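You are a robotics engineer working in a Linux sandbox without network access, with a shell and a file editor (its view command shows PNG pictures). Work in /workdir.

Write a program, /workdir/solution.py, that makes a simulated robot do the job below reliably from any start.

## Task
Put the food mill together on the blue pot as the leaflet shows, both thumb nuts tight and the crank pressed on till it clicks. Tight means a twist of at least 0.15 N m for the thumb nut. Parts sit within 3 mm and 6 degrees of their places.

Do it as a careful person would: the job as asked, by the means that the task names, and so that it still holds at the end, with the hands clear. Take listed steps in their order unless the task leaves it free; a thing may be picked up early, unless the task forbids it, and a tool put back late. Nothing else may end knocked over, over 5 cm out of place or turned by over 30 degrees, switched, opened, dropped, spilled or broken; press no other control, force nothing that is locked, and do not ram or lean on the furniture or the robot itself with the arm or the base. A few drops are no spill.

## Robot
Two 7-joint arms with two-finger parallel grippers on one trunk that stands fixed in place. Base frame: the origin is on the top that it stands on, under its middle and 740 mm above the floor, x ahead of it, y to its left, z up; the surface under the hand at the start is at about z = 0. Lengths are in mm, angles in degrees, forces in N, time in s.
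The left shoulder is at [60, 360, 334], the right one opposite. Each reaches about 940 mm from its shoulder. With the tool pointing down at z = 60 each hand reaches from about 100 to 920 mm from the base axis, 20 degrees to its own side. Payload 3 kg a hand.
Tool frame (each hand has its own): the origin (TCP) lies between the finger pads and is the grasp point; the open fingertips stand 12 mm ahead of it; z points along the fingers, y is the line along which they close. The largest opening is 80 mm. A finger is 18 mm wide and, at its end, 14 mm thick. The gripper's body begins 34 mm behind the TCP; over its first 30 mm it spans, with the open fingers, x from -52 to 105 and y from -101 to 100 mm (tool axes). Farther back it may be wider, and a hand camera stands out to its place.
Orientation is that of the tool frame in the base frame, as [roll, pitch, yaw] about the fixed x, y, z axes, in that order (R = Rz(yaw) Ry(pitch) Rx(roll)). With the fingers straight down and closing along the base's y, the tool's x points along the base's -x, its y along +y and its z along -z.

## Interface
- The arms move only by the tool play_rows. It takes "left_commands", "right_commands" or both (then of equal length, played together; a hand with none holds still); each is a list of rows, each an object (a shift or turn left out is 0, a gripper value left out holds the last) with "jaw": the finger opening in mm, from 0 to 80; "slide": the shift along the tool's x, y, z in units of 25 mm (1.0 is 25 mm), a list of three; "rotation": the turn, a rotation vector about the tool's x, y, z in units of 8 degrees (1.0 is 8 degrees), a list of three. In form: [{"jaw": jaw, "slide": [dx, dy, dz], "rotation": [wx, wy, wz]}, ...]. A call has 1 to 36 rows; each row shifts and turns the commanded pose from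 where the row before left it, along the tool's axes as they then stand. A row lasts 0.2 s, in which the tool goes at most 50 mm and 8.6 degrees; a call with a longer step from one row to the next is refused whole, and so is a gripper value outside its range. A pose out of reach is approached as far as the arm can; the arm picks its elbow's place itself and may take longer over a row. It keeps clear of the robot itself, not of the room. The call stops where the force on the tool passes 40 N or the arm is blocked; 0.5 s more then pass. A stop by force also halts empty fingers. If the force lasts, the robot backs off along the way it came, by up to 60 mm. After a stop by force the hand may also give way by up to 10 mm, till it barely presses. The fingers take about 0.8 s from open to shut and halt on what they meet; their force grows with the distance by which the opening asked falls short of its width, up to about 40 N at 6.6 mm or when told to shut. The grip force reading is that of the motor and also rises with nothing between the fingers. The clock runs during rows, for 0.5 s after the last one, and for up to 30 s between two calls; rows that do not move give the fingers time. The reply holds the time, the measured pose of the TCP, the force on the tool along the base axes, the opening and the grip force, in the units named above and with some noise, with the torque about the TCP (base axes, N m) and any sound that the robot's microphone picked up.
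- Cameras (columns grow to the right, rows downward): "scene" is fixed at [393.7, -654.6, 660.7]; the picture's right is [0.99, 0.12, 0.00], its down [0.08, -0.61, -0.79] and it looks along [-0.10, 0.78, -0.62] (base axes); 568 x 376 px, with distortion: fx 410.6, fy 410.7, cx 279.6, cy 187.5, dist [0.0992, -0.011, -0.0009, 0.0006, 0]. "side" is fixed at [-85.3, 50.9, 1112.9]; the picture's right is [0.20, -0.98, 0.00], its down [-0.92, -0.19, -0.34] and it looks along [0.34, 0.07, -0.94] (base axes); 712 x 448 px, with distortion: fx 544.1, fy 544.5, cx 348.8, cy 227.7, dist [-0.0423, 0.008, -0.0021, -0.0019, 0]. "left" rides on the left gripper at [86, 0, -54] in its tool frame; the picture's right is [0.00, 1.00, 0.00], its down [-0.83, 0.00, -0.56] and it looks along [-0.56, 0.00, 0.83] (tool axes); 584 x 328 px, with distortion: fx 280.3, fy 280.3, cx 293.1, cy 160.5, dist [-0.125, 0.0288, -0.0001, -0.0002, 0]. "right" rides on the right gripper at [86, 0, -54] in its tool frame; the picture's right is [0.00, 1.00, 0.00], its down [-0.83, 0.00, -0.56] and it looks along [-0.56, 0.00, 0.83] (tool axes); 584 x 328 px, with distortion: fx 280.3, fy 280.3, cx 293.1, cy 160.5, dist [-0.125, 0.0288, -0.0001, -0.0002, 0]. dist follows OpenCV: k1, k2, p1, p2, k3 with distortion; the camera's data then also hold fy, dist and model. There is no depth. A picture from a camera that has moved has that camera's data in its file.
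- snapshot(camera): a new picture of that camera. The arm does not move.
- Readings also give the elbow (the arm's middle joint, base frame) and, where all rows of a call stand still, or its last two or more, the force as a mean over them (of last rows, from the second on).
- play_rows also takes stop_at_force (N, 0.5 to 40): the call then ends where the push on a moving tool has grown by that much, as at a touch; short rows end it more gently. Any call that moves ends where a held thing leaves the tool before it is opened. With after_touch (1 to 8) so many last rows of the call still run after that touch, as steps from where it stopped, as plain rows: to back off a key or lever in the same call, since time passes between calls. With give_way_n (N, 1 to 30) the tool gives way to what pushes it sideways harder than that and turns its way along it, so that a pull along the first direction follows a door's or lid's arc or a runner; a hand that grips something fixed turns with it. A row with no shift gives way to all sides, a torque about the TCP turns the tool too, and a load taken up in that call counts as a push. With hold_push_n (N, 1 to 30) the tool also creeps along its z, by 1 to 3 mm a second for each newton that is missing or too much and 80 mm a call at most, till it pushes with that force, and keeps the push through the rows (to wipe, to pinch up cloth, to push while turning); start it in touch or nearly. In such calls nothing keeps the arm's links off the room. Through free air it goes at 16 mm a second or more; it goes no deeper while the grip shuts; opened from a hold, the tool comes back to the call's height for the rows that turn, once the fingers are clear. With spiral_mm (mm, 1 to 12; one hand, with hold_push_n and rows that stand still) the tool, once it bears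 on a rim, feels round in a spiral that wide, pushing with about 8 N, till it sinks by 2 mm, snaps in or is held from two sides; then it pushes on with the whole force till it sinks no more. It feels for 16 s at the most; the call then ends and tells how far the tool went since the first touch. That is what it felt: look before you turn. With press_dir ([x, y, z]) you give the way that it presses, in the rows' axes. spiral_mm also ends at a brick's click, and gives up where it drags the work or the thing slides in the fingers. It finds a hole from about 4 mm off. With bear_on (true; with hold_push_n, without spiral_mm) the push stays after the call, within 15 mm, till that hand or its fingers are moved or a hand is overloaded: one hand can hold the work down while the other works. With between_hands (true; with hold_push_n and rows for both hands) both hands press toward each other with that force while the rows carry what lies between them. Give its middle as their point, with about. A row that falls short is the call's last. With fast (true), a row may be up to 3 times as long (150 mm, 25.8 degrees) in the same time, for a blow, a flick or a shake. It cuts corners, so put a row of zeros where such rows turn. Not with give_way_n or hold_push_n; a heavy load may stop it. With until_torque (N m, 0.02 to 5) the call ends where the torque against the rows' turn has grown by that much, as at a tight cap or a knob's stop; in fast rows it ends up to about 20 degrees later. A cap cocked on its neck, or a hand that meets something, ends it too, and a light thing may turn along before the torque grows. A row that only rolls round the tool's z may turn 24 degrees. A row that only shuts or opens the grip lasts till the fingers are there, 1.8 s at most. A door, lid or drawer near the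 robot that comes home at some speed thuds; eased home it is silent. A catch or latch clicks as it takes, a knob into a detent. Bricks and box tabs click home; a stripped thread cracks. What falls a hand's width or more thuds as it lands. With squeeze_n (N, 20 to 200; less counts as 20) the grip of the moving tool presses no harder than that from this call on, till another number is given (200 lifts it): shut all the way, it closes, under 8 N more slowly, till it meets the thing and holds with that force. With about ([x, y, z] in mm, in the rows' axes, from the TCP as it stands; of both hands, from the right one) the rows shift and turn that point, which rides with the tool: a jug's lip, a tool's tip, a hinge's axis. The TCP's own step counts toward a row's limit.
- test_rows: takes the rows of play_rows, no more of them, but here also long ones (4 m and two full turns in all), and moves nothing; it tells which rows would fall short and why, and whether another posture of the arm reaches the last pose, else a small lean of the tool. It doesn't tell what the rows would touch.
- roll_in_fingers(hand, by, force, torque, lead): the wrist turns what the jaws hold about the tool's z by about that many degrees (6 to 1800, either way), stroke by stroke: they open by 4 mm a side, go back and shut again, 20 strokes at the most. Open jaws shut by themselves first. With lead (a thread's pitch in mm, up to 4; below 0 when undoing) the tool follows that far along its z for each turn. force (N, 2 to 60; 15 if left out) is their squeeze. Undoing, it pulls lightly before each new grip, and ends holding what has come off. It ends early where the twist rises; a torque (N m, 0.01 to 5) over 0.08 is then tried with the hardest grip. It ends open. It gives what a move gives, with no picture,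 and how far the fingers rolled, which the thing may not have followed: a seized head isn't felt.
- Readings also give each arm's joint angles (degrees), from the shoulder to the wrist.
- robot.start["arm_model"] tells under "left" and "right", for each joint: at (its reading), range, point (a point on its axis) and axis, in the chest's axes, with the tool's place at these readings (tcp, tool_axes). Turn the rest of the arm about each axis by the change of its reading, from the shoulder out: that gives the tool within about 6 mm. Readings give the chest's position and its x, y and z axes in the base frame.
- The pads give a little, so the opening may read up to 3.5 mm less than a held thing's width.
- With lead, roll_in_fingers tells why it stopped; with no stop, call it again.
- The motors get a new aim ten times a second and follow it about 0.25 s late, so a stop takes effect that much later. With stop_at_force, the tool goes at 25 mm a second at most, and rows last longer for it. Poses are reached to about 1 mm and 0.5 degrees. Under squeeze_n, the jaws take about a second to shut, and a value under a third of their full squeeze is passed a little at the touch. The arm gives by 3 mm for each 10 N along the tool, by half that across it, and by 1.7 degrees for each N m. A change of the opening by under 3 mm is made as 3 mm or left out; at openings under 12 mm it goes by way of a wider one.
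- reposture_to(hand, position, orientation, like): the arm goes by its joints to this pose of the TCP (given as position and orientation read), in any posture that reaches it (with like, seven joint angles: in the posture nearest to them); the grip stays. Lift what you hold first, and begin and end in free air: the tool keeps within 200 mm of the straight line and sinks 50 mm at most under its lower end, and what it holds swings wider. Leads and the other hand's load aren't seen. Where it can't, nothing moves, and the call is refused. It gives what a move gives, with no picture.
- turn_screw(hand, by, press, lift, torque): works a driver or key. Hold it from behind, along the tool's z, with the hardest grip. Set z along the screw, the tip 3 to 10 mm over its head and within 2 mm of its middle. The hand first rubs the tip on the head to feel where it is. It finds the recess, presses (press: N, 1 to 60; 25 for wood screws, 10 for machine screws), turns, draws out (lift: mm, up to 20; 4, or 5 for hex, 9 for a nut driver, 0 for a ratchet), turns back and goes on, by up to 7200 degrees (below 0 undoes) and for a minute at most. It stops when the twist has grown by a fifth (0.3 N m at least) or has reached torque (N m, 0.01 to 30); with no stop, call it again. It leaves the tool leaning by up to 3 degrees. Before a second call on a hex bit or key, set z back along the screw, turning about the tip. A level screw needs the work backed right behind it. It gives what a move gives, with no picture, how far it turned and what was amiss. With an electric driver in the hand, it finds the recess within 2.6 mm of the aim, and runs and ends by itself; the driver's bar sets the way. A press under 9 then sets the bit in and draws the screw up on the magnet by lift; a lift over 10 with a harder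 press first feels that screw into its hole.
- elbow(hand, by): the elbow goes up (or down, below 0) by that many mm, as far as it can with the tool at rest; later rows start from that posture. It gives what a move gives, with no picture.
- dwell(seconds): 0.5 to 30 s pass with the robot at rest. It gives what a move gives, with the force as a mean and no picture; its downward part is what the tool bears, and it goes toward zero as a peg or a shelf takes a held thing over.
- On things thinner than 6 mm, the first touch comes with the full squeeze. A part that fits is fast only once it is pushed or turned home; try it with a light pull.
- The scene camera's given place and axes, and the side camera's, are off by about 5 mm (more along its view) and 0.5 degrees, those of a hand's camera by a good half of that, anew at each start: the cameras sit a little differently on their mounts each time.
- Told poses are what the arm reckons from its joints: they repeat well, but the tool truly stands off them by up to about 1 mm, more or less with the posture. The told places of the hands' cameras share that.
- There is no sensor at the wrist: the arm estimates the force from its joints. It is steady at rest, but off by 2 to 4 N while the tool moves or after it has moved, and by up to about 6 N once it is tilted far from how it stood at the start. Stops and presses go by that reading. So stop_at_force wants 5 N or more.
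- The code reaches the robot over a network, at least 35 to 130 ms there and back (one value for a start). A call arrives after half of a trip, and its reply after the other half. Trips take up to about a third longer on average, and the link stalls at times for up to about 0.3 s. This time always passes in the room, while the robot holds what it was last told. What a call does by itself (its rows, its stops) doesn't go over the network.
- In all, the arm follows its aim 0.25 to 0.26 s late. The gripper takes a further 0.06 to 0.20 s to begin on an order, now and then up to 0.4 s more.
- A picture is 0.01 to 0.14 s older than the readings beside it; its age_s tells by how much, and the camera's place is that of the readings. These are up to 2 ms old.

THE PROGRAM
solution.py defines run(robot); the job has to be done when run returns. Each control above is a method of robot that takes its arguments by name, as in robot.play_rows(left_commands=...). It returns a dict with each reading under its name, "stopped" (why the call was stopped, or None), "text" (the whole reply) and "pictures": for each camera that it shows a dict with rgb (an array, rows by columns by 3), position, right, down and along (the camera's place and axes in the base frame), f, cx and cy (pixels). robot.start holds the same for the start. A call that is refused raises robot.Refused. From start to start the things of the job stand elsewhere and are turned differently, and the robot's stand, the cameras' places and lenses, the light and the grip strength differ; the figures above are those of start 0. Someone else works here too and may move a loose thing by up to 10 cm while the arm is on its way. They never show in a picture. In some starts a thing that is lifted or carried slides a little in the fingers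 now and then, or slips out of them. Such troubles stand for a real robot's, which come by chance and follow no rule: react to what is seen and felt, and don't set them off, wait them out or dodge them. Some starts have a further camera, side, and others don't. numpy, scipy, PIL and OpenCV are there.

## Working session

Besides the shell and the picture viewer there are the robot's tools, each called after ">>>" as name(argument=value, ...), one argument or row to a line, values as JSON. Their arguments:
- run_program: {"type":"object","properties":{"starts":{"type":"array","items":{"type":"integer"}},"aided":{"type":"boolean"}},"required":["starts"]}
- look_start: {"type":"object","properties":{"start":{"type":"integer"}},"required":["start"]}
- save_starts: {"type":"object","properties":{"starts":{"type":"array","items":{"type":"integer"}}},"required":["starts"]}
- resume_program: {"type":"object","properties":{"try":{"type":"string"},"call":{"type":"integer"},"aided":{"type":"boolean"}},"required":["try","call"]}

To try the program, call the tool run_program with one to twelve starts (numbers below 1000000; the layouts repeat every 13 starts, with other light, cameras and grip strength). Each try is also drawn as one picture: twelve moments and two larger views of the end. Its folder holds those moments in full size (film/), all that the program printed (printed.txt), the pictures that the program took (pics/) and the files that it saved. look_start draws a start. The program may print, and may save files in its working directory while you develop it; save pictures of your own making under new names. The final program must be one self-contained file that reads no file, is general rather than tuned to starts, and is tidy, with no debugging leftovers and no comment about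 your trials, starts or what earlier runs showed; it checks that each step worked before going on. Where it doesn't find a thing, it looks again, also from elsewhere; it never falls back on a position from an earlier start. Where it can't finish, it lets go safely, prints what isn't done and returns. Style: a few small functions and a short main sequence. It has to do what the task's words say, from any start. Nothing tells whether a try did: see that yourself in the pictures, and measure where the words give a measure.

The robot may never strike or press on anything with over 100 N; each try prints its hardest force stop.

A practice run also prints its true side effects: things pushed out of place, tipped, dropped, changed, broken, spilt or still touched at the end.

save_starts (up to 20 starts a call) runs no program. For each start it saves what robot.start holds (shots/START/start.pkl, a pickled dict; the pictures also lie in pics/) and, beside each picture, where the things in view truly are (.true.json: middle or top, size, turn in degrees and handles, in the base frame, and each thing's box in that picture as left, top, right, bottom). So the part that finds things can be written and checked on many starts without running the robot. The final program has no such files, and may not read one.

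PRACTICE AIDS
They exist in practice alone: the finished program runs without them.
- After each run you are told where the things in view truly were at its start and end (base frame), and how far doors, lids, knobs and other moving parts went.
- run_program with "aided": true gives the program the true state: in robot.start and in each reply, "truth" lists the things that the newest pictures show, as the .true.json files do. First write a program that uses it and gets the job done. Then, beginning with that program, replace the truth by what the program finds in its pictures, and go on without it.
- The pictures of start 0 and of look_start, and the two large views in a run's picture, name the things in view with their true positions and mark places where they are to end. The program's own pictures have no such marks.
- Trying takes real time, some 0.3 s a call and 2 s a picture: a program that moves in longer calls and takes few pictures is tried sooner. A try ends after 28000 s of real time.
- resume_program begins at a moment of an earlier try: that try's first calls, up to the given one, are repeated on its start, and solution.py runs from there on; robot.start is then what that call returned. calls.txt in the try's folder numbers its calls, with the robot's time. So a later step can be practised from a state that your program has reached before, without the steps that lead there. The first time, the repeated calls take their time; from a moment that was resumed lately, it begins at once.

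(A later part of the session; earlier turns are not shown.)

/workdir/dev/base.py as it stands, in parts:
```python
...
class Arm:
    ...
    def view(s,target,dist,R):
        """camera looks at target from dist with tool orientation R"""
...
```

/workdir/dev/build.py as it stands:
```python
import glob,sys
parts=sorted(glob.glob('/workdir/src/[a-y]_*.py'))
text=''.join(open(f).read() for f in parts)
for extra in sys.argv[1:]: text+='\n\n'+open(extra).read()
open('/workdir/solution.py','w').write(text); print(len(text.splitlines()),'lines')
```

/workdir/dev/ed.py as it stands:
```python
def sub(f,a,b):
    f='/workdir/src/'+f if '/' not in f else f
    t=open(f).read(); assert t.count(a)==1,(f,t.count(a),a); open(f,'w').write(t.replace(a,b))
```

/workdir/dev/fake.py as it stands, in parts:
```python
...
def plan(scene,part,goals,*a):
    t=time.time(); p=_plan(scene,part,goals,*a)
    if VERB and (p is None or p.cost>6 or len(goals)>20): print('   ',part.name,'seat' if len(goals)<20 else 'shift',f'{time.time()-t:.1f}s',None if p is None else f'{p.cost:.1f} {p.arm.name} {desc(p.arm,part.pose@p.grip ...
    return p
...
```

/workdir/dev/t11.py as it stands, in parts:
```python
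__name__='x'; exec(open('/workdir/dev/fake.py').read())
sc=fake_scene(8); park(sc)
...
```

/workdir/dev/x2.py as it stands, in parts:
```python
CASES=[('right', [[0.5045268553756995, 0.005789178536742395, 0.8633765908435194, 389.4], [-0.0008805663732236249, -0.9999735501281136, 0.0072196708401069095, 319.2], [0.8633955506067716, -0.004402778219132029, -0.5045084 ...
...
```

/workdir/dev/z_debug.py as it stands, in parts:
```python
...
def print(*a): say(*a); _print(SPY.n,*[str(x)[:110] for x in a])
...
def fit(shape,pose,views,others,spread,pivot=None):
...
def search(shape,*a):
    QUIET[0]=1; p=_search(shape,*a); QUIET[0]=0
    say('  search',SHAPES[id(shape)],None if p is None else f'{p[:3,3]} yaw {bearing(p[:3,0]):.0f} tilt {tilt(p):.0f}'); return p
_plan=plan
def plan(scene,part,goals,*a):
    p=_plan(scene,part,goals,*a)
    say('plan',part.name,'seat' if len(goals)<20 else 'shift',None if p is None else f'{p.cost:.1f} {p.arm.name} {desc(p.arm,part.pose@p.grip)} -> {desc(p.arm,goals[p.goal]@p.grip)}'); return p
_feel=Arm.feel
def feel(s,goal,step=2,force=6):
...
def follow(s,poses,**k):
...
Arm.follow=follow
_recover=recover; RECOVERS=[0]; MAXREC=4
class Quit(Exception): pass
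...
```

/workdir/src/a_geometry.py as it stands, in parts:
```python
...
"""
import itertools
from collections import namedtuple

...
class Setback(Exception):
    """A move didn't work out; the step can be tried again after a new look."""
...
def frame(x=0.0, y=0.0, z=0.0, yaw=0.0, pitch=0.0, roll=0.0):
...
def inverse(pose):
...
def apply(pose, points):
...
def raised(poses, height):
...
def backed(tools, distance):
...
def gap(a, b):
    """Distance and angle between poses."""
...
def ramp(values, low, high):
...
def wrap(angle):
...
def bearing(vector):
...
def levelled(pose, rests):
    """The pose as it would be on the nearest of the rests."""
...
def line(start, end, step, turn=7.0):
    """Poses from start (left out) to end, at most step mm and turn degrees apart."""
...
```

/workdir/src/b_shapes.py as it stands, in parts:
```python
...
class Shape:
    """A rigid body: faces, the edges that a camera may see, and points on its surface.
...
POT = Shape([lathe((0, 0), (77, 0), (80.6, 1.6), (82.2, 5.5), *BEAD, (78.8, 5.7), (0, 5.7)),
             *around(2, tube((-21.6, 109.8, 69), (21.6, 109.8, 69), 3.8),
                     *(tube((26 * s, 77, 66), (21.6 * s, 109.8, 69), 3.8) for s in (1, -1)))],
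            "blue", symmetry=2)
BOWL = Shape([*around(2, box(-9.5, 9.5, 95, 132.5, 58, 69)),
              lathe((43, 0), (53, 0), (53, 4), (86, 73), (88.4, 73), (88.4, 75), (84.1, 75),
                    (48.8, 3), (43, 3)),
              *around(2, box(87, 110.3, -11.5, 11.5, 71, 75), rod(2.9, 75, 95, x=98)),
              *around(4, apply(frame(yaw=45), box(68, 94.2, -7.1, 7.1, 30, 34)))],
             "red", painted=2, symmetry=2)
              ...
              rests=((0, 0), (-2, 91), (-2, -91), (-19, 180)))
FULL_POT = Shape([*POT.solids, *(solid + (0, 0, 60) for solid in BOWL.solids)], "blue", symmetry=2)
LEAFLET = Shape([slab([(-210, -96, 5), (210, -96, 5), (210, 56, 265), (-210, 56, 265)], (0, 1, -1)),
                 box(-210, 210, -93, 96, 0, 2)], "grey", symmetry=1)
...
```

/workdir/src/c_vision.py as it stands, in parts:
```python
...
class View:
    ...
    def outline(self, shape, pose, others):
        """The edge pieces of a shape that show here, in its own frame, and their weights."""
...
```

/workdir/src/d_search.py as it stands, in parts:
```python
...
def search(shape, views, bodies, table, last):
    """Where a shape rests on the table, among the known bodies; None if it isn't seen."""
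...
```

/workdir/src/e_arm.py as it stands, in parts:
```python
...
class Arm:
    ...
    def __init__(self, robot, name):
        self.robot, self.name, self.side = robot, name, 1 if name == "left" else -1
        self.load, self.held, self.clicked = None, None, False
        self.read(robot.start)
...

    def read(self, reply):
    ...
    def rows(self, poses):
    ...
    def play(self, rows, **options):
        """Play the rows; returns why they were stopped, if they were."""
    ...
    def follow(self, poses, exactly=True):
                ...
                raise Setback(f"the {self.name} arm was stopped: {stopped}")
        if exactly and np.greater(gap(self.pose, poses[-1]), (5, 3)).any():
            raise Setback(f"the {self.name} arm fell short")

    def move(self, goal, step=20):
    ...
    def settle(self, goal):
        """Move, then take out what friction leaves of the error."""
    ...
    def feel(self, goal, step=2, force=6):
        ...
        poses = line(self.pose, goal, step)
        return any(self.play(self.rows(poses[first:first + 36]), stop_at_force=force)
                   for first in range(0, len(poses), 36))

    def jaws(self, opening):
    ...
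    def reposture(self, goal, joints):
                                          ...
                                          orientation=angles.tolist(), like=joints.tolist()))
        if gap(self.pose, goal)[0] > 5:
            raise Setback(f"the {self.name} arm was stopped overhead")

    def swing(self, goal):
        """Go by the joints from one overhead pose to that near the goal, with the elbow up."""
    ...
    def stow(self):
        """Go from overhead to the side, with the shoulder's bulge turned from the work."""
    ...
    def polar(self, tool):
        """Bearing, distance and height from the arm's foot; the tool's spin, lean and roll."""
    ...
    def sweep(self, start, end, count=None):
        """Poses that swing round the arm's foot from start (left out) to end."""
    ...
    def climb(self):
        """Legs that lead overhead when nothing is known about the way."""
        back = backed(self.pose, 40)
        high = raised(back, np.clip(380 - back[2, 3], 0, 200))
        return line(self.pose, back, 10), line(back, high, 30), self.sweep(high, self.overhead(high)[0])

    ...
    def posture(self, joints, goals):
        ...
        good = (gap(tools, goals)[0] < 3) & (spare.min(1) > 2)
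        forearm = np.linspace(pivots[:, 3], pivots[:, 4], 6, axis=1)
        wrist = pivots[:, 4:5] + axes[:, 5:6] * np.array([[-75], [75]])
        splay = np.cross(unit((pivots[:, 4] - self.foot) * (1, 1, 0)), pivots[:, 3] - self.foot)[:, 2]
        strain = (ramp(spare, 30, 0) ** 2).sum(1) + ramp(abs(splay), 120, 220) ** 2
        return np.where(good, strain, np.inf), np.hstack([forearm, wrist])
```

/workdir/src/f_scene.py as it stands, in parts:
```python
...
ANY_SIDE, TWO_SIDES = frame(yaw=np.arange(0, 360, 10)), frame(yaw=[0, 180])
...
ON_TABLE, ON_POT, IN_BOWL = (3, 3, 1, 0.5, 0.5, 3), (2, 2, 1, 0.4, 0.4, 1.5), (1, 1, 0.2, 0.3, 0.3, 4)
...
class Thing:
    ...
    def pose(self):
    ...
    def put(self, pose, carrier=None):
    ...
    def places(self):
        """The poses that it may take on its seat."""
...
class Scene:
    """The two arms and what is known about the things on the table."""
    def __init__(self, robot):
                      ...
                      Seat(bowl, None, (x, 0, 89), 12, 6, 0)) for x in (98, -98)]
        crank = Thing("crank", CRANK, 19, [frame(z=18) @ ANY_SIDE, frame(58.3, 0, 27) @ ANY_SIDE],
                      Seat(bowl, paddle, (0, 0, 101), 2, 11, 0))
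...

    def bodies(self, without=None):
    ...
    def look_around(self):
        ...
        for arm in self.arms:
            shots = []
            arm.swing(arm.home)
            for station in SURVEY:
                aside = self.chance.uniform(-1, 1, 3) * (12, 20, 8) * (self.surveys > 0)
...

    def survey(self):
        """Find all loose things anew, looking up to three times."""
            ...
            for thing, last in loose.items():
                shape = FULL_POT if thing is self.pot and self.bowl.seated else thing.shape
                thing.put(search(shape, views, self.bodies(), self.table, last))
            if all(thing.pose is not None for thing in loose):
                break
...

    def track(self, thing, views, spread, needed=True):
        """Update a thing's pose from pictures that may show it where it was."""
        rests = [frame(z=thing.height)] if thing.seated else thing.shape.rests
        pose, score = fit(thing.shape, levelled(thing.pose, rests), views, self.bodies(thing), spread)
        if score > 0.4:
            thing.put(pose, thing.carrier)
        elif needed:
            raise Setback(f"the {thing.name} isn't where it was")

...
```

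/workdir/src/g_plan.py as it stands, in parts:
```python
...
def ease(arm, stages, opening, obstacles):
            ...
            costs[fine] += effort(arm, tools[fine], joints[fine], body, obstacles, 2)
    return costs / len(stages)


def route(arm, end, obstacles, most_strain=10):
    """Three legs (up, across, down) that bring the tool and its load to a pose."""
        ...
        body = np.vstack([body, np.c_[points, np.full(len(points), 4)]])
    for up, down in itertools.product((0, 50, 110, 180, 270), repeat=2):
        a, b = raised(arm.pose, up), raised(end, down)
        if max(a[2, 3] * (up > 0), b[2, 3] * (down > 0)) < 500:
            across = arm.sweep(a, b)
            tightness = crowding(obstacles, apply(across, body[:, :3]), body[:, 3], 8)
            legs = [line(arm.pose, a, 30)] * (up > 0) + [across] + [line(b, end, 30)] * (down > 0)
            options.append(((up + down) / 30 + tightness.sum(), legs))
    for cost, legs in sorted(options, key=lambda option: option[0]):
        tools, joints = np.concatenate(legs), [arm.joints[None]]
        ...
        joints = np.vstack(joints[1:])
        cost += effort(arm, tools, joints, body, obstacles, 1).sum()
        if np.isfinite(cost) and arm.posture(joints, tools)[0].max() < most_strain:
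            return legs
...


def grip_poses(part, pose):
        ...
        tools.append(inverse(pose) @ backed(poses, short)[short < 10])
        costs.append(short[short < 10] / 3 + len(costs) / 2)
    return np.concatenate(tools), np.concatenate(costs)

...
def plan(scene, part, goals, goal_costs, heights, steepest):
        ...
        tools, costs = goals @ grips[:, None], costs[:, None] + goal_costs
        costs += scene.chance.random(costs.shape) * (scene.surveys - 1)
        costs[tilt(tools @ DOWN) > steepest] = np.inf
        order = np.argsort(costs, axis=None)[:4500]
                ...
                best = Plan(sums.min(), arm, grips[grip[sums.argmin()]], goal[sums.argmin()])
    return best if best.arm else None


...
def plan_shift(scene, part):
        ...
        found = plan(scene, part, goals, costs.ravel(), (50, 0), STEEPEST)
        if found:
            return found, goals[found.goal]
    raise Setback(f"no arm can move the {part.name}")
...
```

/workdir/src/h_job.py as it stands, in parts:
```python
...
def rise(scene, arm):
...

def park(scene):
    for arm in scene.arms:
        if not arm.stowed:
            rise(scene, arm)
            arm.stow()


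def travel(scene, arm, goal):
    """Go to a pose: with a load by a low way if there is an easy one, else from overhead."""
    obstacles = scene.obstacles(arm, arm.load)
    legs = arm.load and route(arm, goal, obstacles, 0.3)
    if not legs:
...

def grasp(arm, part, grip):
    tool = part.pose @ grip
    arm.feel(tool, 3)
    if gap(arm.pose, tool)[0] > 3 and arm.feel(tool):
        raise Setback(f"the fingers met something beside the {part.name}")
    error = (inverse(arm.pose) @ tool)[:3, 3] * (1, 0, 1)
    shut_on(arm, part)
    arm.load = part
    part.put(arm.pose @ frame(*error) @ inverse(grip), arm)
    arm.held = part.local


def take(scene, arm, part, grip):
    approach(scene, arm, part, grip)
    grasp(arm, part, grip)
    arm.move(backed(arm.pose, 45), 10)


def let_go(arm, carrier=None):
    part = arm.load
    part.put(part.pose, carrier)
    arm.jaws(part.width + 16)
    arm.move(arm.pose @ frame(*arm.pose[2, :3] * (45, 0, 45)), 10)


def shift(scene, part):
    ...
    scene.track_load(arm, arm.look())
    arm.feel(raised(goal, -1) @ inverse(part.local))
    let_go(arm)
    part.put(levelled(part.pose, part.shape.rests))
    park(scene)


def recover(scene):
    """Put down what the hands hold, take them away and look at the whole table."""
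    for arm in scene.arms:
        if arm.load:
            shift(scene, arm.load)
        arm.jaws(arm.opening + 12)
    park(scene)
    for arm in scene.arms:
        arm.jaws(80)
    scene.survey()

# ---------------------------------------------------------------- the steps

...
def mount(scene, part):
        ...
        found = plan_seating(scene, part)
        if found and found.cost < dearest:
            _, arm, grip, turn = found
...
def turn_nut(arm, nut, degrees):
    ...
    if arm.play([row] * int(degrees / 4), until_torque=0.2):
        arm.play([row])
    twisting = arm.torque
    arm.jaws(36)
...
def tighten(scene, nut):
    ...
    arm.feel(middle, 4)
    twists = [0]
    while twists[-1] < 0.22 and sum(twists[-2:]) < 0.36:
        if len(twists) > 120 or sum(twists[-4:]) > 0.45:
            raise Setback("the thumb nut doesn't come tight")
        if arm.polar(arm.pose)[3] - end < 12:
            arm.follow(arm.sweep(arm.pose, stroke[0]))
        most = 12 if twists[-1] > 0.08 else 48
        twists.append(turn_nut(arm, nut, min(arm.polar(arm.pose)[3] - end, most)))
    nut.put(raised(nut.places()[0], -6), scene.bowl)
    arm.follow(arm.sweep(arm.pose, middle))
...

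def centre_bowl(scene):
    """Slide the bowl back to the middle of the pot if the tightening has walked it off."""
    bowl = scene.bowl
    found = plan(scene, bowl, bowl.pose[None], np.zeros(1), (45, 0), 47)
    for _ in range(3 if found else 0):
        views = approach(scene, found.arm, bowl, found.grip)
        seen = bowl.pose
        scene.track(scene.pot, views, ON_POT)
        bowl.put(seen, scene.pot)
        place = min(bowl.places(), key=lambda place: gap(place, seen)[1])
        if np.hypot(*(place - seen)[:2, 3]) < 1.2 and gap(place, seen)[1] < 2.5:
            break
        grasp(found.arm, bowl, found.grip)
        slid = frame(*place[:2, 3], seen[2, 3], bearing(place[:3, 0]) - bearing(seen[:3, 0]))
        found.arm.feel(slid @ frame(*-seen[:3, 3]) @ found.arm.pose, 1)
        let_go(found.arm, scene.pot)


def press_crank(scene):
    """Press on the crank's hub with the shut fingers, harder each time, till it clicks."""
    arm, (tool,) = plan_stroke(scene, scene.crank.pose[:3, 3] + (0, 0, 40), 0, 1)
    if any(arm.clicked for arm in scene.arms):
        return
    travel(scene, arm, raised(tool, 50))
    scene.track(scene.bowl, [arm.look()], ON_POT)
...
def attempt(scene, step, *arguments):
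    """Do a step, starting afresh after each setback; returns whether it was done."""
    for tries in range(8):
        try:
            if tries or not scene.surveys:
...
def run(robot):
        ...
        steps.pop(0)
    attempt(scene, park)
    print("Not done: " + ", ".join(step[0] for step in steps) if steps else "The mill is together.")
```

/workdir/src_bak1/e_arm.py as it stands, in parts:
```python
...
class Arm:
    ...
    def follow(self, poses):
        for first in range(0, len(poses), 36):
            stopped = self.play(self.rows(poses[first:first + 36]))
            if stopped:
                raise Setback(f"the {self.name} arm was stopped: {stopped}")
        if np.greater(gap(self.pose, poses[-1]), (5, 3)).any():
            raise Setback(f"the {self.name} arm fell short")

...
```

```bash
cd /workdir && grep "852 17" runs/036_start11/log.txt; cat runs/036_start11/printed.txt | tail; grep -h search runs/036_start11/log.txt | tail -3; grep -h search runs/036_start11/log.txt | head -10; python - <<'E'
t=open('dev/x2.py').read().split('\n')[0]
open('dev/x3.py','w').write(t+'''
def _run(robot):
    sc=Scene(robot); park(sc)
    name,T=CASES[2]
    T=np.array(T); arm=sc.arms[name=='right']; arm.swing(T)
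    arm.follow(arm.sweep(arm.pose,raised(T,150))); arm.move(T)
    for z in (20,35,42,50):
        r=arm.feel(raised(T,-z)); _print(z,r,arm.pose[:3,3],arm.joints,SPY.last['left_elbow'],SPY.last['stopped'])
    robot.snapshot(camera='scene')
''')
E
python dev/build.py dev/z_debug.py dev/x3.py
```

```text
[852 1710s]   stop: play_rows stopped in row 27 (left hand): the arm was blocked (forearm on something outside); the com
[852 1710s]   feel True left [-2.7  1.2 -7.5] F [0.6, 0.8, 1.5]
454 Setback: the thumb nut isn't where it was
788 Setback: the crank slipped out of the fingers
863 Setback: the crank isn't where it was
987 The mill is together.
987 END real 2321 cpu 273
[911 1820s]   search LEAFLET [691.1 179.    1.3] yaw -81 tilt 0
[911 1820s]   search FULL_POT [282.  173.5  -0.2] yaw 104 tilt 1
[911 1820s]   search CRANK [226.1 -57.    9.6] yaw -179 tilt 91
[55 79s]   search LEAFLET [690.9 179.8   0.3] yaw -81 tilt 0
[55 79s]   search POT [280.3 172.5   0.7] yaw 104 tilt 1
[55 79s]   search BOWL [378.  426.4   0.7] yaw 92 tilt 0
[55 79s]   search DISC [208.  -50.2   1.1] yaw 0 tilt 0
[55 79s]   search BAR [424.1 -65.1  14.1] yaw 65 tilt 0
[55 79s]   search CRANK [ 282.1 -274.6    9.6] yaw 175 tilt 91
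[55 79s]   search PADDLE [ 418.2 -262.1   -0. ] yaw 38 tilt 0
[55 79s]   search NUT [ 116.2 -212.4   -0.1] yaw -0 tilt 0
[55 79s]   search NUT [519.8 269.2   0. ] yaw -0 tilt 0
[55 79s]   search SPACER [473.4 131.6   1.2] yaw 0 tilt 0
1430 lines
```

>>> run_program(
  starts=[11],
  aided=true,
)

```text
start 11: the program ran to its end; ended at 39 s after 20 calls; force stops 0; side effects: none; picture: runs/038_start11/film.png
truly, at the start (base frame, mm): enamel pot middle [281.0, 173.0, 45.0], turned -76.0 degrees; mill bowl middle [378.0, 428.0, 48.0], turned -88.0 degrees; sieve disc middle [209.0, -50.0, 10.0], turned -118.0 degrees; mill paddle middle [422.0, -262.0, 52.0], turned 38.0 degrees; spacer sleeve middle [474.0, 132.0, 8.0], turned 167.0 degrees; cross bar middle [425.0, -65.0, 18.0], turned -114.0 degrees; thumb nut middle [520.0, 270.0, 8.0], turned 142.0 degrees; thumb nut middle [117.0, -212.0, 8.0], turned 2.0 degrees; mill crank middle [253.0, -252.0, 10.0], turned 175.0 degrees; leaflet middle [692.0, 180.0, 133.0], turned -81.0 degrees; bar rest middle [425.0, -65.0, 7.0], turned -114.0 degrees
truly, at the end (base frame, mm): enamel pot middle [281.0, 173.0, 45.0], turned -76.0 degrees; mill bowl middle [378.0, 428.0, 48.0], turned -88.0 degrees; sieve disc middle [209.0, -50.0, 10.0], turned -118.0 degrees; mill paddle middle [422.0, -262.0, 52.0], turned 38.0 degrees; spacer sleeve middle [474.0, 132.0, 8.0], turned 167.0 degrees; cross bar middle [425.0, -65.0, 18.0], turned -114.0 degrees; thumb nut middle [520.0, 270.0, 8.0], turned 142.0 degrees; thumb nut middle [117.0, -212.0, 8.0], turned 2.0 degrees; mill crank middle [253.0, -252.0, 10.0], turned 175.0 degrees; bar rest middle [425.0, -65.0, 7.0], turned -114.0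 degrees
20 False [162.1 -47.2  63.8] [ 71.6  41.8   9.1 104.9 -12.7  94.3  -1.6] [133.1, 99.0, 516.0] None
35 False [161.9 -47.4  47.8] [ 71.6  43.8   9.  104.2 -13.   93.1  -1.3] [135.0, 93.0, 506.1] None
42 False [161.8 -47.1  41. ] [ 67.6  45.3  13.4 103.8 -15.5  93.2   1. ] [149.1, 93.0, 498.9] None
50 False [161.8 -47.1  41.1] [ 67.6  45.2  13.4 103.8 -15.5  93.1   1. ] [148.8, 92.9, 500.1] None
20 END real 21 cpu 1
```

```bash
cd /workdir && ls runs/038_start11/pics runs/038_start11/film; python -c "
import cv2,glob
f=sorted(glob.glob('runs/038_start11/film/*'))[-1]; a=cv2.imread(f); print(f,a.shape)"
```

```text
runs/038_start11/film:
00_0s.png
01_6s.png
02_6s.png
03_12s.png
04_20s.png
05_27s.png
06_27s.png
07_34s.png
08_39s.png
09_39s.png
10_39s.png
11_39s.png

runs/038_start11/pics:
000_left.json
000_left.png
000_right.json
000_right.png
000_scene.json
000_scene.png
000_side.json
000_side.png
026_scene.json
026_scene.png
runs/038_start11/film/11_39s.png (400, 640, 3)
```

View /workdir/runs/038_start11/film.png

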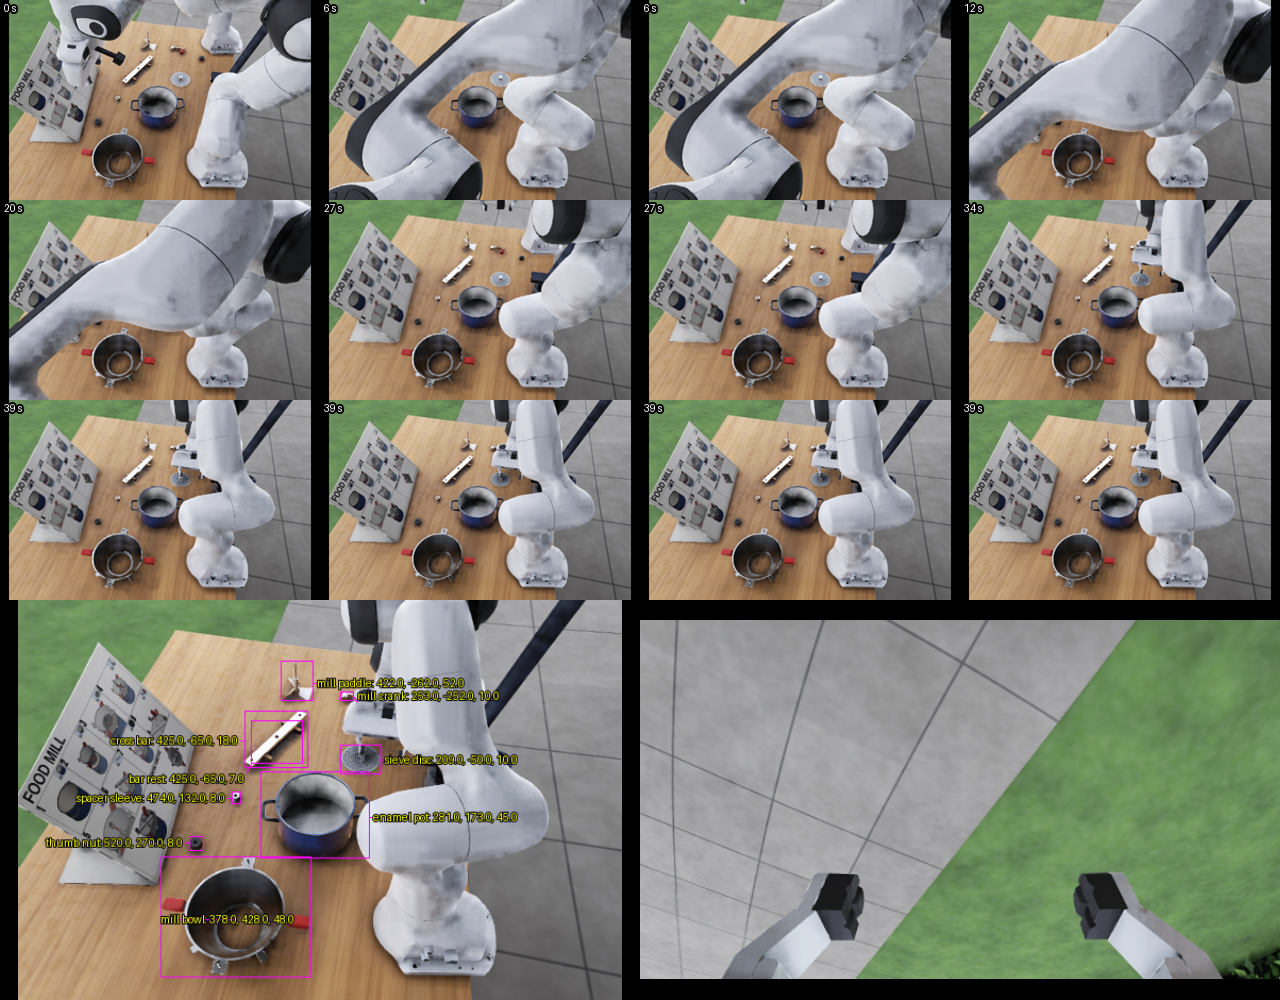

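```bash
cd /workdir && export OMP_NUM_THREADS=1 OPENBLAS_NUM_THREADS=1 && python - <<'E'
exec(open('dev/ed.py').read())
# shapes
sub('b_shapes.py','''FULL_POT = Shape([*POT.solids, *(solid + (0, 0, 60) for solid in BOWL.solids)], "blue", symmetry=2)
''','')
# arm
sub('e_arm.py','self.load, self.held, self.clicked = None, None, False','self.load, self.held, self.clicked, self.tried = None, None, False, []')
sub('e_arm.py','''        if exactly and np.greater(gap(self.pose, poses[-1]), (5, 3)).any():
            raise Setback(f"the {self.name} arm fell short")
''','''        if exactly:
            self.confirm(poses[-1])

    def confirm(self, goal):
        if np.greater(gap(self.pose, goal), (4, 3)).any():
            raise Setback(f"the {self.name} arm fell short")
''')
sub('e_arm.py','''        return any(self.play(self.rows(poses[first:first + 36]), stop_at_force=force)
                   for first in range(0, len(poses), 36))
''','''        for first in range(0, len(poses), 36):
            if self.play(self.rows(poses[first:first + 36]), stop_at_force=force):
                return True
        self.confirm(goal)
        return False
''')
sub('e_arm.py','''        if gap(self.pose, goal)[0] > 5:
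            raise Setback(f"the {self.name} arm was stopped overhead")
''','''        self.confirm(goal)
''')
sub('e_arm.py','''        back = backed(self.pose, 40)
''','''        back = raised(self.pose, 40) if self.load else backed(self.pose, 40)
''')
sub('e_arm.py','''        forearm = np.linspace(pivots[:, 3], pivots[:, 4], 6, axis=1)
''','''        forearm = np.linspace(pivots[:, 3], pivots[:, 4], 6, axis=1)
        post, other = (np.linalg.norm(forearm[..., :2] - upright, axis=2).min(1)
                       for upright in ((0, 0), self.foot[:2] * (1, -1)))
''')
sub('e_arm.py','''        strain = (ramp(spare, 30, 0) ** 2).sum(1) + ramp(abs(splay), 120, 220) ** 2
''','''        strain = ((ramp(spare, 30, 0) ** 2).sum(1) + ramp(abs(splay), 120, 220) ** 2
                  + (ramp(post, 190, 110) + ramp(other, 280, 200)) / 2)
''')
# scene
sub('f_scene.py','''                shape = FULL_POT if thing is self.pot and self.bowl.seated else thing.shape
                thing.put(search(shape, views, self.bodies(), self.table, last))
''','''                thing.put(search(self.look_of(thing), views, self.bodies(), self.table, last))
''')
sub('f_scene.py','''    def survey(self):''','''    def look_of(self, thing):
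        if thing is self.bowl.carrier:
            bowl = [apply(self.bowl.local, solid) for solid in BOWL.solids]
            return Shape([*POT.solids, *bowl], "blue", symmetry=2)
        return thing.shape

    def survey(self):''')
sub('f_scene.py','''        pose, score = fit(thing.shape, levelled(thing.pose, rests), views, self.bodies(thing), spread)
        if score > 0.4:
            thing.put(pose, thing.carrier)
        elif needed:
''','''        start, others = levelled(thing.pose, rests), self.bodies(thing)
        views = [view for view in views if view.outline(thing.shape, start, others)[2].sum() > 70]
        pose, score = fit(thing.shape, start, views, others, spread)
        if score > 0.4:
            thing.put(pose, thing.carrier)
        elif views and needed:
''')
sub('f_scene.py','''[frame(z=18) @ ANY_SIDE, frame(58.3, 0, 27) @ ANY_SIDE]''','''[frame(z=18) @ ANY_SIDE, frame(58.3, 0, 27) @ ANY_SIDE]''')
# plan
sub('g_plan.py','''    return costs / len(stages)
''','''    for tried in arm.tried:
        distances, angles = gap(tried, stages[0])
        costs += 10 * len(stages) * ramp(distances / 80 + angles / 70, 1, 0)
    return costs / len(stages)
''')
sub('g_plan.py','''        costs += scene.chance.random(costs.shape) * (scene.surveys - 1)
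''','')
sub('g_plan.py','costs.append(short[short < 10] / 3 + len(costs) / 2)','costs.append(short[short < 10] / 3 + len(costs))')
sub('g_plan.py','''def route(arm, end''','''def exits(tool):
    """Poses clear of the work, straight up or back from a tool pose, and their costs."""
    return ([(raised(tool, way), way / 30) for way in (0, 50, 110, 180, 270)
             if way == 0 or tool[2, 3] + way < 500]
            + [(backed(tool, way), way / 30 + 8) for way in (80, 160) if tool[2, 3] < 250])


def route(arm, end''')
sub('g_plan.py','''    for up, down in itertools.product((0, 50, 110, 180, 270), repeat=2):
        a, b = raised(arm.pose, up), raised(end, down)
        if max(a[2, 3] * (up > 0), b[2, 3] * (down > 0)) < 500:
            across = arm.sweep(a, b)
            tightness = crowding(obstacles, apply(across, body[:, :3]), body[:, 3], 8)
            legs = [line(arm.pose, a, 30)] * (up > 0) + [across] + [line(b, end, 30)] * (down > 0)
            options.append(((up + down) / 30 + tightness.sum(), legs))
''','''    for (a, up), (b, down) in itertools.product(exits(arm.pose), exits(end)):
        across = arm.sweep(a, b)
        cost = up + down + crowding(obstacles, apply(across, body[:, :3]), body[:, 3], 8).sum()
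        legs = [line(arm.pose, a, 30)] * (up > 0) + [across] + [line(b, end, 30)] * (down > 0)
        options += [(cost, legs)] * int(np.isfinite(cost))
''')
sub('g_plan.py','''    for cost, legs in sorted(options''','''    for _, legs in sorted(options''')
sub('g_plan.py','''        cost += effort(arm, tools, joints, body, obstacles, 1).sum()
''','''        cost = effort(arm, tools, joints, body, obstacles, 1).sum()
''')
# job
sub('h_job.py','''    obstacles = scene.obstacles(arm, arm.load)
    legs = arm.load and''','''    arm.tried.append(goal)
    obstacles = scene.obstacles(arm, arm.load)
    legs = arm.load and''')
sub('h_job.py','''def grasp(arm, part, grip):
    tool = part.pose @ grip
    arm.feel(tool, 3)
    if gap(arm.pose, tool)[0] > 3 and arm.feel(tool):
        raise Setback(f"the fingers met something beside the {part.name}")
    error = (inverse(arm.pose) @ tool)[:3, 3] * (1, 0, 1)
    shut_on(arm, part)
    arm.load = part
    part.put(arm.pose @ frame(*error) @ inverse(grip), arm)
    arm.held = part.local


def take(scene, arm, part, grip):
    approach(scene, arm, part, grip)
    grasp(arm, part, grip)
    arm.move(backed(arm.pose, 45), 10)


def let_go(arm, carrier=None):
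    part = arm.load
    part.put(part.pose, carrier)
    arm.jaws(part.width + 16)
    arm.move(arm.pose @ frame(*arm.pose[2, :3] * (45, 0, 45)), 10)
''','''def grasp(arm, part, grip):
    tool = part.pose @ grip
    if arm.feel(tool, 3) and gap(arm.pose, tool)[0] > 3 and arm.feel(tool):
        raise Setback(f"the fingers met something beside the {part.name}")
    shut_on(arm, part)


def take(scene, arm, part, grip):
    approach(scene, arm, part, grip)
    grasp(arm, part, grip)
    error = (inverse(arm.pose) @ part.pose @ grip)[:3, 3] * (1, 0, 1)
    part.put(arm.pose @ frame(*error) @ inverse(grip), arm)
    arm.load, arm.held = part, part.local
    arm.move(backed(arm.pose, 45), 10)


def let_go(arm, part):
    if arm.load:
        part.put(part.pose)
    arm.jaws(part.width + 16)
    arm.move(arm.pose @ frame(*arm.pose[2, :3] * (45, 0, 45)), 10)
''')
sub('h_job.py','''    arm.feel(raised(goal, -1) @ inverse(part.local))
    let_go(arm)
''','''    arm.feel(raised(goal, -1) @ inverse(part.local))
    if (part.pose - goal)[2, 3] > 4:
        raise Setback(f"the {part.name} met something over the table")
    let_go(arm, part)
''')
sub('h_job.py','''def recover(scene):
    """Put down what the hands hold, take them away and look at the whole table."""
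    for arm in scene.arms:
        if arm.load:
            shift(scene, arm.load)
        arm.jaws(arm.opening + 12)
    park(scene)
    for arm in scene.arms:
''','''def clear_hands(scene):
    """Put down what the hands hold and take them away."""
    for arm in scene.arms:
        if arm.load:
            shift(scene, arm.load)
        arm.jaws(arm.opening + 12)
    park(scene)


def recover(scene):
    clear_hands(scene)
    for arm in scene.arms:
''')
sub('h_job.py','''            let_go(arm)
            return check_seat''','''            let_go(arm, part)
            return check_seat''')
sub('h_job.py','arm.play([row])\n','arm.play([row] * 2)\n')
sub('h_job.py','''    twists = [0]
    while twists[-1] < 0.22 and sum(twists[-2:]) < 0.36:
        if len(twists) > 120 or sum(twists[-4:]) > 0.45:
            raise Setback("the thumb nut doesn't come tight")
        if arm.polar(arm.pose)[3] - end < 12:
            arm.follow(arm.sweep(arm.pose, stroke[0]))
        most = 12 if twists[-1] > 0.08 else 48
        twists.append(turn_nut(arm, nut, min(arm.polar(arm.pose)[3] - end, most)))
''','''    excess = 0
    for _ in range(100):
        if arm.polar(arm.pose)[3] - end < 20:
            arm.follow(arm.sweep(arm.pose, stroke[0]))
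        twisting = turn_nut(arm, nut, min(arm.polar(arm.pose)[3] - end, 48))
        excess = max(0, excess + twisting - 0.16)
        if excess > 0.1:
            break
    else:
        raise Setback("the thumb nut doesn't come tight")
''')
sub('h_job.py','''        scene.track(scene.pot, views, ON_POT)
''','''        scene.track(scene.pot, views, ON_TABLE)
''')
sub('h_job.py','''        found.arm.feel(slid @ frame(*-seen[:3, 3]) @ found.arm.pose, 1)
        let_go(found.arm, scene.pot)
''','''        slid = slid @ frame(*-seen[:3, 3])
        found.arm.feel(slid @ found.arm.pose, 1)
        bowl.put(slid @ seen, scene.pot)
        let_go(found.arm, bowl)
''')
sub('h_job.py','''    for tries in range(8):
''','''    for arm in scene.arms:
        arm.tried.clear()
    for tries in range(8):
''')
sub('h_job.py','    attempt(scene, park)\n','    attempt(scene, clear_hands)\n')
E
sed -n '/^def attempt/,$p' src/h_job.py
```

```text
def attempt(scene, step, *arguments):
    """Do a step, starting afresh after each setback; returns whether it was done."""
    for arm in scene.arms:
        arm.tried.clear()
    for tries in range(8):
        try:
            if tries or not scene.surveys:
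                recover(scene)
            park(scene)
            step(scene, *arguments)
            return True
        except (Setback, scene.arms[0].robot.Refused) as setback:
            print("Setback:", setback)
    return False


def run(robot):
    scene = Scene(robot)
    steps = [("make room round the pot", make_room)]
    steps += [(f"put on the {part.name}", mount, part)
             for part in (scene.bowl, scene.disc, scene.paddle, scene.spacer, scene.bar)]
    for nut in scene.nuts:
        steps += [("put on a thumb nut", mount, nut), ("tighten it", tighten, nut)]
    steps += [("centre the bowl", centre_bowl), ("put on the crank", mount, scene.crank),
              ("press it home", press_crank)]
    while steps and attempt(scene, *steps[0][1:]):
        steps.pop(0)
    attempt(scene, clear_hands)
    print("Not done: " + ", ".join(step[0] for step in steps) if steps else "The mill is together.")
```

```bash
cd /workdir && export OMP_NUM_THREADS=1 OPENBLAS_NUM_THREADS=1 && python - <<'E'
exec(open('dev/ed.py').read())
t=open('src/h_job.py').read()
a=t.index('def clear_hands'); b=t.index('# ---------------------------------------------------------------- the steps')
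t=t[:a]+'''def clear_hands(scene):
    """Put down what the hands hold and take them away."""
    for arm in scene.arms:
        if arm.load:
            shift(scene, arm.load)
        if not arm.stowed:
            arm.jaws(arm.opening + 12)
            park(scene, arm)


def abandon(arm):
    """Lower what a hand still holds till it rests on something, and let go of it."""
    with contextlib.suppress(Setback, arm.robot.Refused):
        if arm.load and arm.feel(raised(arm.pose, -arm.pose[2, 3]), 4):
            let_go(arm, arm.load)


'''+t[b:]
a=t.index('def centre_bowl'); b=t.index('def press_crank')
t=t[:a]+'''def centre_bowl(scene):
    """Slide the bowl back to the middle of the pot if the tightening has walked it off."""
    bowl = scene.bowl
    _, arm, grip, _ = plan(scene, bowl, bowl.pose[None], np.zeros(1), (45, 0), 47)
    for allowed in (1.2, 1.5, 2, 3) if arm else ():
        views = approach(scene, arm, bowl, grip)
        seen = bowl.pose
        scene.track(scene.pot, views, ON_TABLE)
        bowl.put(seen, scene.pot)
        place = min(bowl.places(), key=lambda place: gap(place, seen)[1])
        turn = wrap(bearing(place[:3, 0]) - bearing(seen[:3, 0]))
        if max(np.hypot(*(place - seen)[:2, 3]), abs(turn) / 1.7) < allowed:
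            return
        grasp(arm, bowl, grip)
        slide = frame(*place[:2, 3], 0, turn) @ frame(*-seen[:2, 3])
        goal = slide @ arm.pose
        if not arm.feel(goal, 1):
            arm.settle(goal)
        bowl.put(slide @ seen, scene.pot)
        let_go(arm, bowl)
    raise Setback("the bowl can't be centred on the pot")


'''+t[b:]
open('src/h_job.py','w').write(t)
sub('h_job.py','''def park(scene):
    for arm in scene.arms:
        if not arm.stowed:
            rise(scene, arm)
            arm.stow()
''','''def park(scene, arm):
    rise(scene, arm)
    arm.stow()
''')
sub('h_job.py','''    part.put(levelled(part.pose, part.shape.rests))
    park(scene)
''','''    part.put(levelled(part.pose, part.shape.rests))
    park(scene, arm)
''')
sub('h_job.py','''            if tries or not scene.surveys:
                recover(scene)
            park(scene)
''','''            clear_hands(scene)
            if tries or not scene.surveys:
                scene.survey()
''')
sub('h_job.py','''    attempt(scene, clear_hands)
''','''    if not attempt(scene, clear_hands):
        for arm in scene.arms:
            abandon(arm)
''')
sub('h_job.py','if found and found.cost < dearest:','if found.cost < dearest:')
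sub('a_geometry.py','import itertools\n','import contextlib\nimport itertools\n')
sub('f_scene.py','''            shots = []
            arm.swing''','''            shots = []
            arm.jaws(80)
            arm.swing''')
sub('g_plan.py','    return best if best.arm else None\n','    return best\n')
sub('g_plan.py','        if found:\n','        if found.arm:\n')
# dev
sub('/workdir/dev/z_debug.py',"None if p is None else f'{p.cost:.1f}","None if p.arm is None else f'{p.cost:.1f}")
sub('/workdir/dev/z_debug.py','''_recover=recover; RECOVERS=[0]; MAXREC=4''','''_survey=Scene.survey; RECOVERS=[0]; MAXREC=10''')
sub('/workdir/dev/z_debug.py','''def recover(scene):
    RECOVERS[0]+=1
    if RECOVERS[0]>MAXREC: raise Quit()
    _recover(scene)
''','''def survey(scene):
    RECOVERS[0]+=1
    if RECOVERS[0]>MAXREC: raise Quit()
    _survey(scene)
Scene.survey=survey
''')
t=open('dev/fake.py').read()
t=t.replace("(p is None or p.cost>6","(p.cost>6").replace("None if p is None else","None if p.arm is None else").replace("park(sc)","clear_hands(sc)")
t=t.replace("            clear_hands(sc)\n            if part is sc.crank","            clear_hands(sc); [a.tried.clear() for a in sc.arms]\n            if part is sc.crank")
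open('dev/fake.py','w').write(t)
E
(python dev/fake.py 0 2 3 4 7 12 > v/f1.txt 2>&1 &  python dev/fake.py 8 10 11 1 5 6 9 > v/f2.txt 2>&1; wait); cat v/f1.txt v/f2.txt
```

```text
Still running in the background as job /tmp/bash_jobs.1000/8b84c5c709e7 (pid 6674).
```

```bash
cd /workdir && cat v/f1.txt v/f2.txt
```

```text
layout 0
    crank shift 0.6s 24.6 left (r394 z19 s-163 l-31) -> (r482 z32 s110 l60)
    sieve disc seat 5.0s None
    sieve disc shift 2.2s 16.9 left (r495 z23 s77 l15) -> (r694 z23 s84 l15)
    (overhead carry) sieve disc
    paddle seat 11.4s 6.8 right (r325 z82 s-16 l30) -> (r523 z149 s-84 l30)
    spacer seat 8.9s 8.1 right (r537 z14 s118 l0) -> (r523 z132 s116 l0)
    cross bar seat 0.8s 7.7 right (r609 z26 s57 l8) -> (r523 z147 s6 l8)
    thumb nut seat 15.9s 7.5 right (r483 z14 s34 l0) -> (r620 z164 s15 l0)
    (overhead carry) thumb nut
    stroke right 160 (r620 z160 s121 l-15)
    thumb nut seat 51.4s 6.5 right (r397 z19 s-49 l15) -> (r425 z168 s-73 l15)
    stroke left 224 (r328 z160 s111 l15)
    crank seat 8.3s 8.0 right (r358 z18 s22 l8) -> (r523 z179 s-44 l8)
layout 2
    thumb nut shift 7.4s 12.8 right (r493 z19 s150 l15) -> (r368 z19 s158 l15)
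    !! short right [ 389.65 -220.    301.64] [ 116.9    43.72 -116.59  137.65 -132.15  -57.38  -26.6 ]
    !! short right [ 474.07 -184.13  380.  ] [  82.48   42.25  -91.08   99.57 -137.43  -83.66  -14.77]
    crank seat 0.3s None
    crank shift 0.3s None
    crank shift 0.6s 21.7 left (r628 z17 s16 l6) -> (r615 z17 s-71 l6)
    crank seat 0.2s None
    crank shift 0.6s 24.2 left (r555 z19 s-69 l-31) -> (r551 z31 s-36 l60)
layout 3
    paddle seat 3.4s 9.0 right (r531 z82 s-107 l8) -> (r715 z149 s-56 l7)
    (overhead carry) paddle
    thumb nut seat 10.0s 6.6 right (r625 z16 s183 l8) -> (r786 z165 s179 l8)
    crank seat 0.2s None
    crank shift 0.4s 27.0 right (r728 z19 s-50 l-31) -> (r623 z32 s-112 l60)
    (overhead carry) crank
layout 4
    paddle seat 6.0s 6.7 left (r450 z82 s73 l22) -> (r526 z149 s98 l22)
    thumb nut seat 7.3s 9.4 right (r442 z19 s-91 l38) -> (r759 z168 s-98 l38)
    thumb nut shift 12.4s 15.7 right (r442 z19 s-81 l38) -> (r393 z19 s-80 l37)
    thumb nut seat 11.9s 6.2 right (r393 z16 s140 l7) -> (r759 z165 s132 l8)
    crank seat 0.5s None
    crank shift 0.5s None
    crank shift 1.2s 20.1 right (r557 z16 s-8 l1) -> (r563 z16 s-21 l1)
    crank seat 0.2s None
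    crank shift 1.0s 24.9 right (r598 z19 s156 l-31) -> (r489 z31 s-113 l60)
layout 7
    (overhead carry) bowl
    paddle seat 8.4s 6.8 right (r313 z82 s-24 l30) -> (r575 z149 s-58 l30)
    spacer seat 8.8s 11.3 right (r257 z17 s-9 l38) -> (r577 z135 s-48 l38)
    spacer shift 1.2s 7.1 left (r716 z14 s42 l0) -> (r440 z14 s56 l0)
    spacer seat 15.8s 6.6 right (r472 z14 s41 l0) -> (r575 z132 s42 l0)
    cross bar seat 0.6s 8.1 right (r510 z26 s57 l-7) -> (r575 z147 s22 l-7)
    thumb nut seat 5.7s 11.0 right (r209 z19 s1 l45) -> (r667 z168 s-72 l45)
    thumb nut shift 3.2s 8.3 left (r541 z14 s-56 l0) -> (r440 z15 s-44 l0)
    thumb nut seat 13.8s 10.1 right (r472 z19 s-69 l38) -> (r667 z168 s-72 l38)
    stroke right 88 (r667 z161 s113 l-30)
    crank seat 0.3s None
    crank shift 0.3s None
    crank shift 1.0s 20.7 right (r331 z18 s-30 l16) -> (r484 z18 s-51 l16)
    crank seat 0.3s None
    crank shift 1.5s 19.0 left (r420 z19 s-137 l-31) -> (r412 z31 s-33 l60)
layout 12
    spacer seat 3.5s 8.2 right (r718 z16 s162 l-8) -> (r585 z134 s151 l-7)
    thumb nut seat 10.6s 6.0 right (r686 z14 s-10 l0) -> (r677 z164 s18 l0)
    crank seat 0.3s None
    crank shift 0.3s None
    crank shift 1.2s 20.0 left (r486 z19 s-90 l1) -> (r554 z20 s7 l1)
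    (overhead carry) crank
    crank seat 0.3s None
    crank shift 2.6s 17.7 right (r442 z19 s97 l-31) -> (r396 z31 s11 l60)
layout 8
    sieve disc shift 1.8s 16.0 left (r669 z23 s81 l38) -> (r566 z23 s55 l38)
    thumb nut shift 8.7s 10.5 left (r687 z19 s54 l7) -> (r565 z19 s68 l8)
    paddle seat 3.3s 6.5 right (r306 z82 s-5 l30) -> (r339 z149 s10 l30)
    spacer seat 2.3s 12.8 right (r195 z17 s-12 l45) -> (r343 z135 s-10 l45)
    spacer shift 1.8s 13.3 right (r196 z17 s-12 l53) -> (r560 z17 s-32 l53)
    cross bar seat 0.4s 8.8 right (r365 z26 s-90 l22) -> (r339 z147 s-30 l22)
    thumb nut seat 7.2s 9.5 right (r497 z19 s-15 l30) -> (r258 z168 s-1 l30)
    thumb nut shift 2.3s 4.9 right (r497 z14 s35 l0) -> (r595 z14 s42 l0)
    crank seat 0.2s None
    crank shift 0.5s None
    crank shift 0.4s 14.9 right (r380 z16 s117 l1) -> (r658 z16 s-6 l1)
    crank seat 0.3s None
    crank shift 0.6s 13.4 left (r412 z19 s-111 l-31) -> (r398 z31 s-108 l60)
layout 10
    sieve disc seat 7.9s None
    sieve disc shift 2.7s 9.9 right (r291 z23 s2 l30) -> (r472 z23 s6 l30)
    paddle seat 6.0s 7.4 right (r466 z82 s-11 l30) -> (r270 z149 s5 l30)
    cross bar seat 0.3s 10.0 right (r424 z26 s-78 l30) -> (r270 z147 s-15 l30)
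    cross bar shift 0.3s 8.4 right (r424 z26 s102 l0) -> (r522 z15 s122 l0)
    thumb nut seat 7.2s 9.1 left (r686 z19 s104 l45) -> (r662 z168 s98 l45)
    thumb nut shift 3.6s 6.4 left (r686 z16 s-76 l-7) -> (r481 z16 s-55 l-8)
    thumb nut seat 17.1s 8.0 left (r481 z19 s75 l30) -> (r662 z168 s78 l30)
    stroke left 136 (r662 z160 s7 l-15)
    crank seat 0.2s None
    crank shift 0.2s None
    crank shift 0.3s 20.5 right (r292 z17 s111 l-6) -> (r538 z17 s-12 l-6)
    (overhead carry) crank
    (overhead carry) crank
    crank seat 0.2s None
    crank shift 1.0s 15.0 right (r567 z19 s164 l-31) -> (r561 z31 s37 l60)
layout 11
    thumb nut seat 4.8s 12.3 right (r159 z19 s-7 l45) -> (r659 z168 s-59 l45)
    thumb nut shift 5.7s 14.6 left (r575 z14 s-4 l0) -> (r431 z14 s23 l0)
    (overhead carry) thumb nut
    thumb nut seat 24.0s 6.8 right (r358 z19 s-18 l15) -> (r659 z168 s-89 l15)
    crank seat 0.2s None
    crank shift 0.6s 24.9 left (r620 z19 s-19 l-31) -> (r464 z32 s29 l60)
layout 1
    sieve disc seat 15.4s 6.2 right (r367 z23 s121 l8) -> (r631 z86 s106 l8)
    crank seat 0.2s None
    crank shift 0.7s 24.4 right (r318 z19 s60 l-31) -> (r311 z32 s-57 l60)
    SETBACK there is no free way for the right hand
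layout 5
    crank seat 0.2s None
    crank shift 0.8s None
    crank shift 0.9s 17.1 left (r515 z16 s-120 l1) -> (r504 z16 s19 l1)
    crank seat 0.3s None
    crank shift 0.9s 20.7 left (r502 z19 s-167 l-31) -> (r432 z31 s-118 l60)
layout 6
    crank seat 0.2s None
    crank shift 1.5s 24.0 left (r502 z19 s-188 l-31) -> (r476 z32 s-142 l60)
layout 9
    cross bar seat 1.1s 6.4 right (r592 z26 s26 l15) -> (r561 z147 s-35 l15)
    thumb nut seat 6.9s 8.4 left (r467 z19 s27 l-15) -> (r517 z168 s41 l-15)
    crank seat 0.2s None
    crank shift 0.2s None
    crank shift 0.9s 21.5 left (r361 z16 s-56 l-1) -> (r467 z16 s-80 l-1)
    crank seat 0.3s None
    crank shift 1.6s 23.2 left (r408 z19 s-79 l-31) -> (r418 z31 s-126 l60)
```

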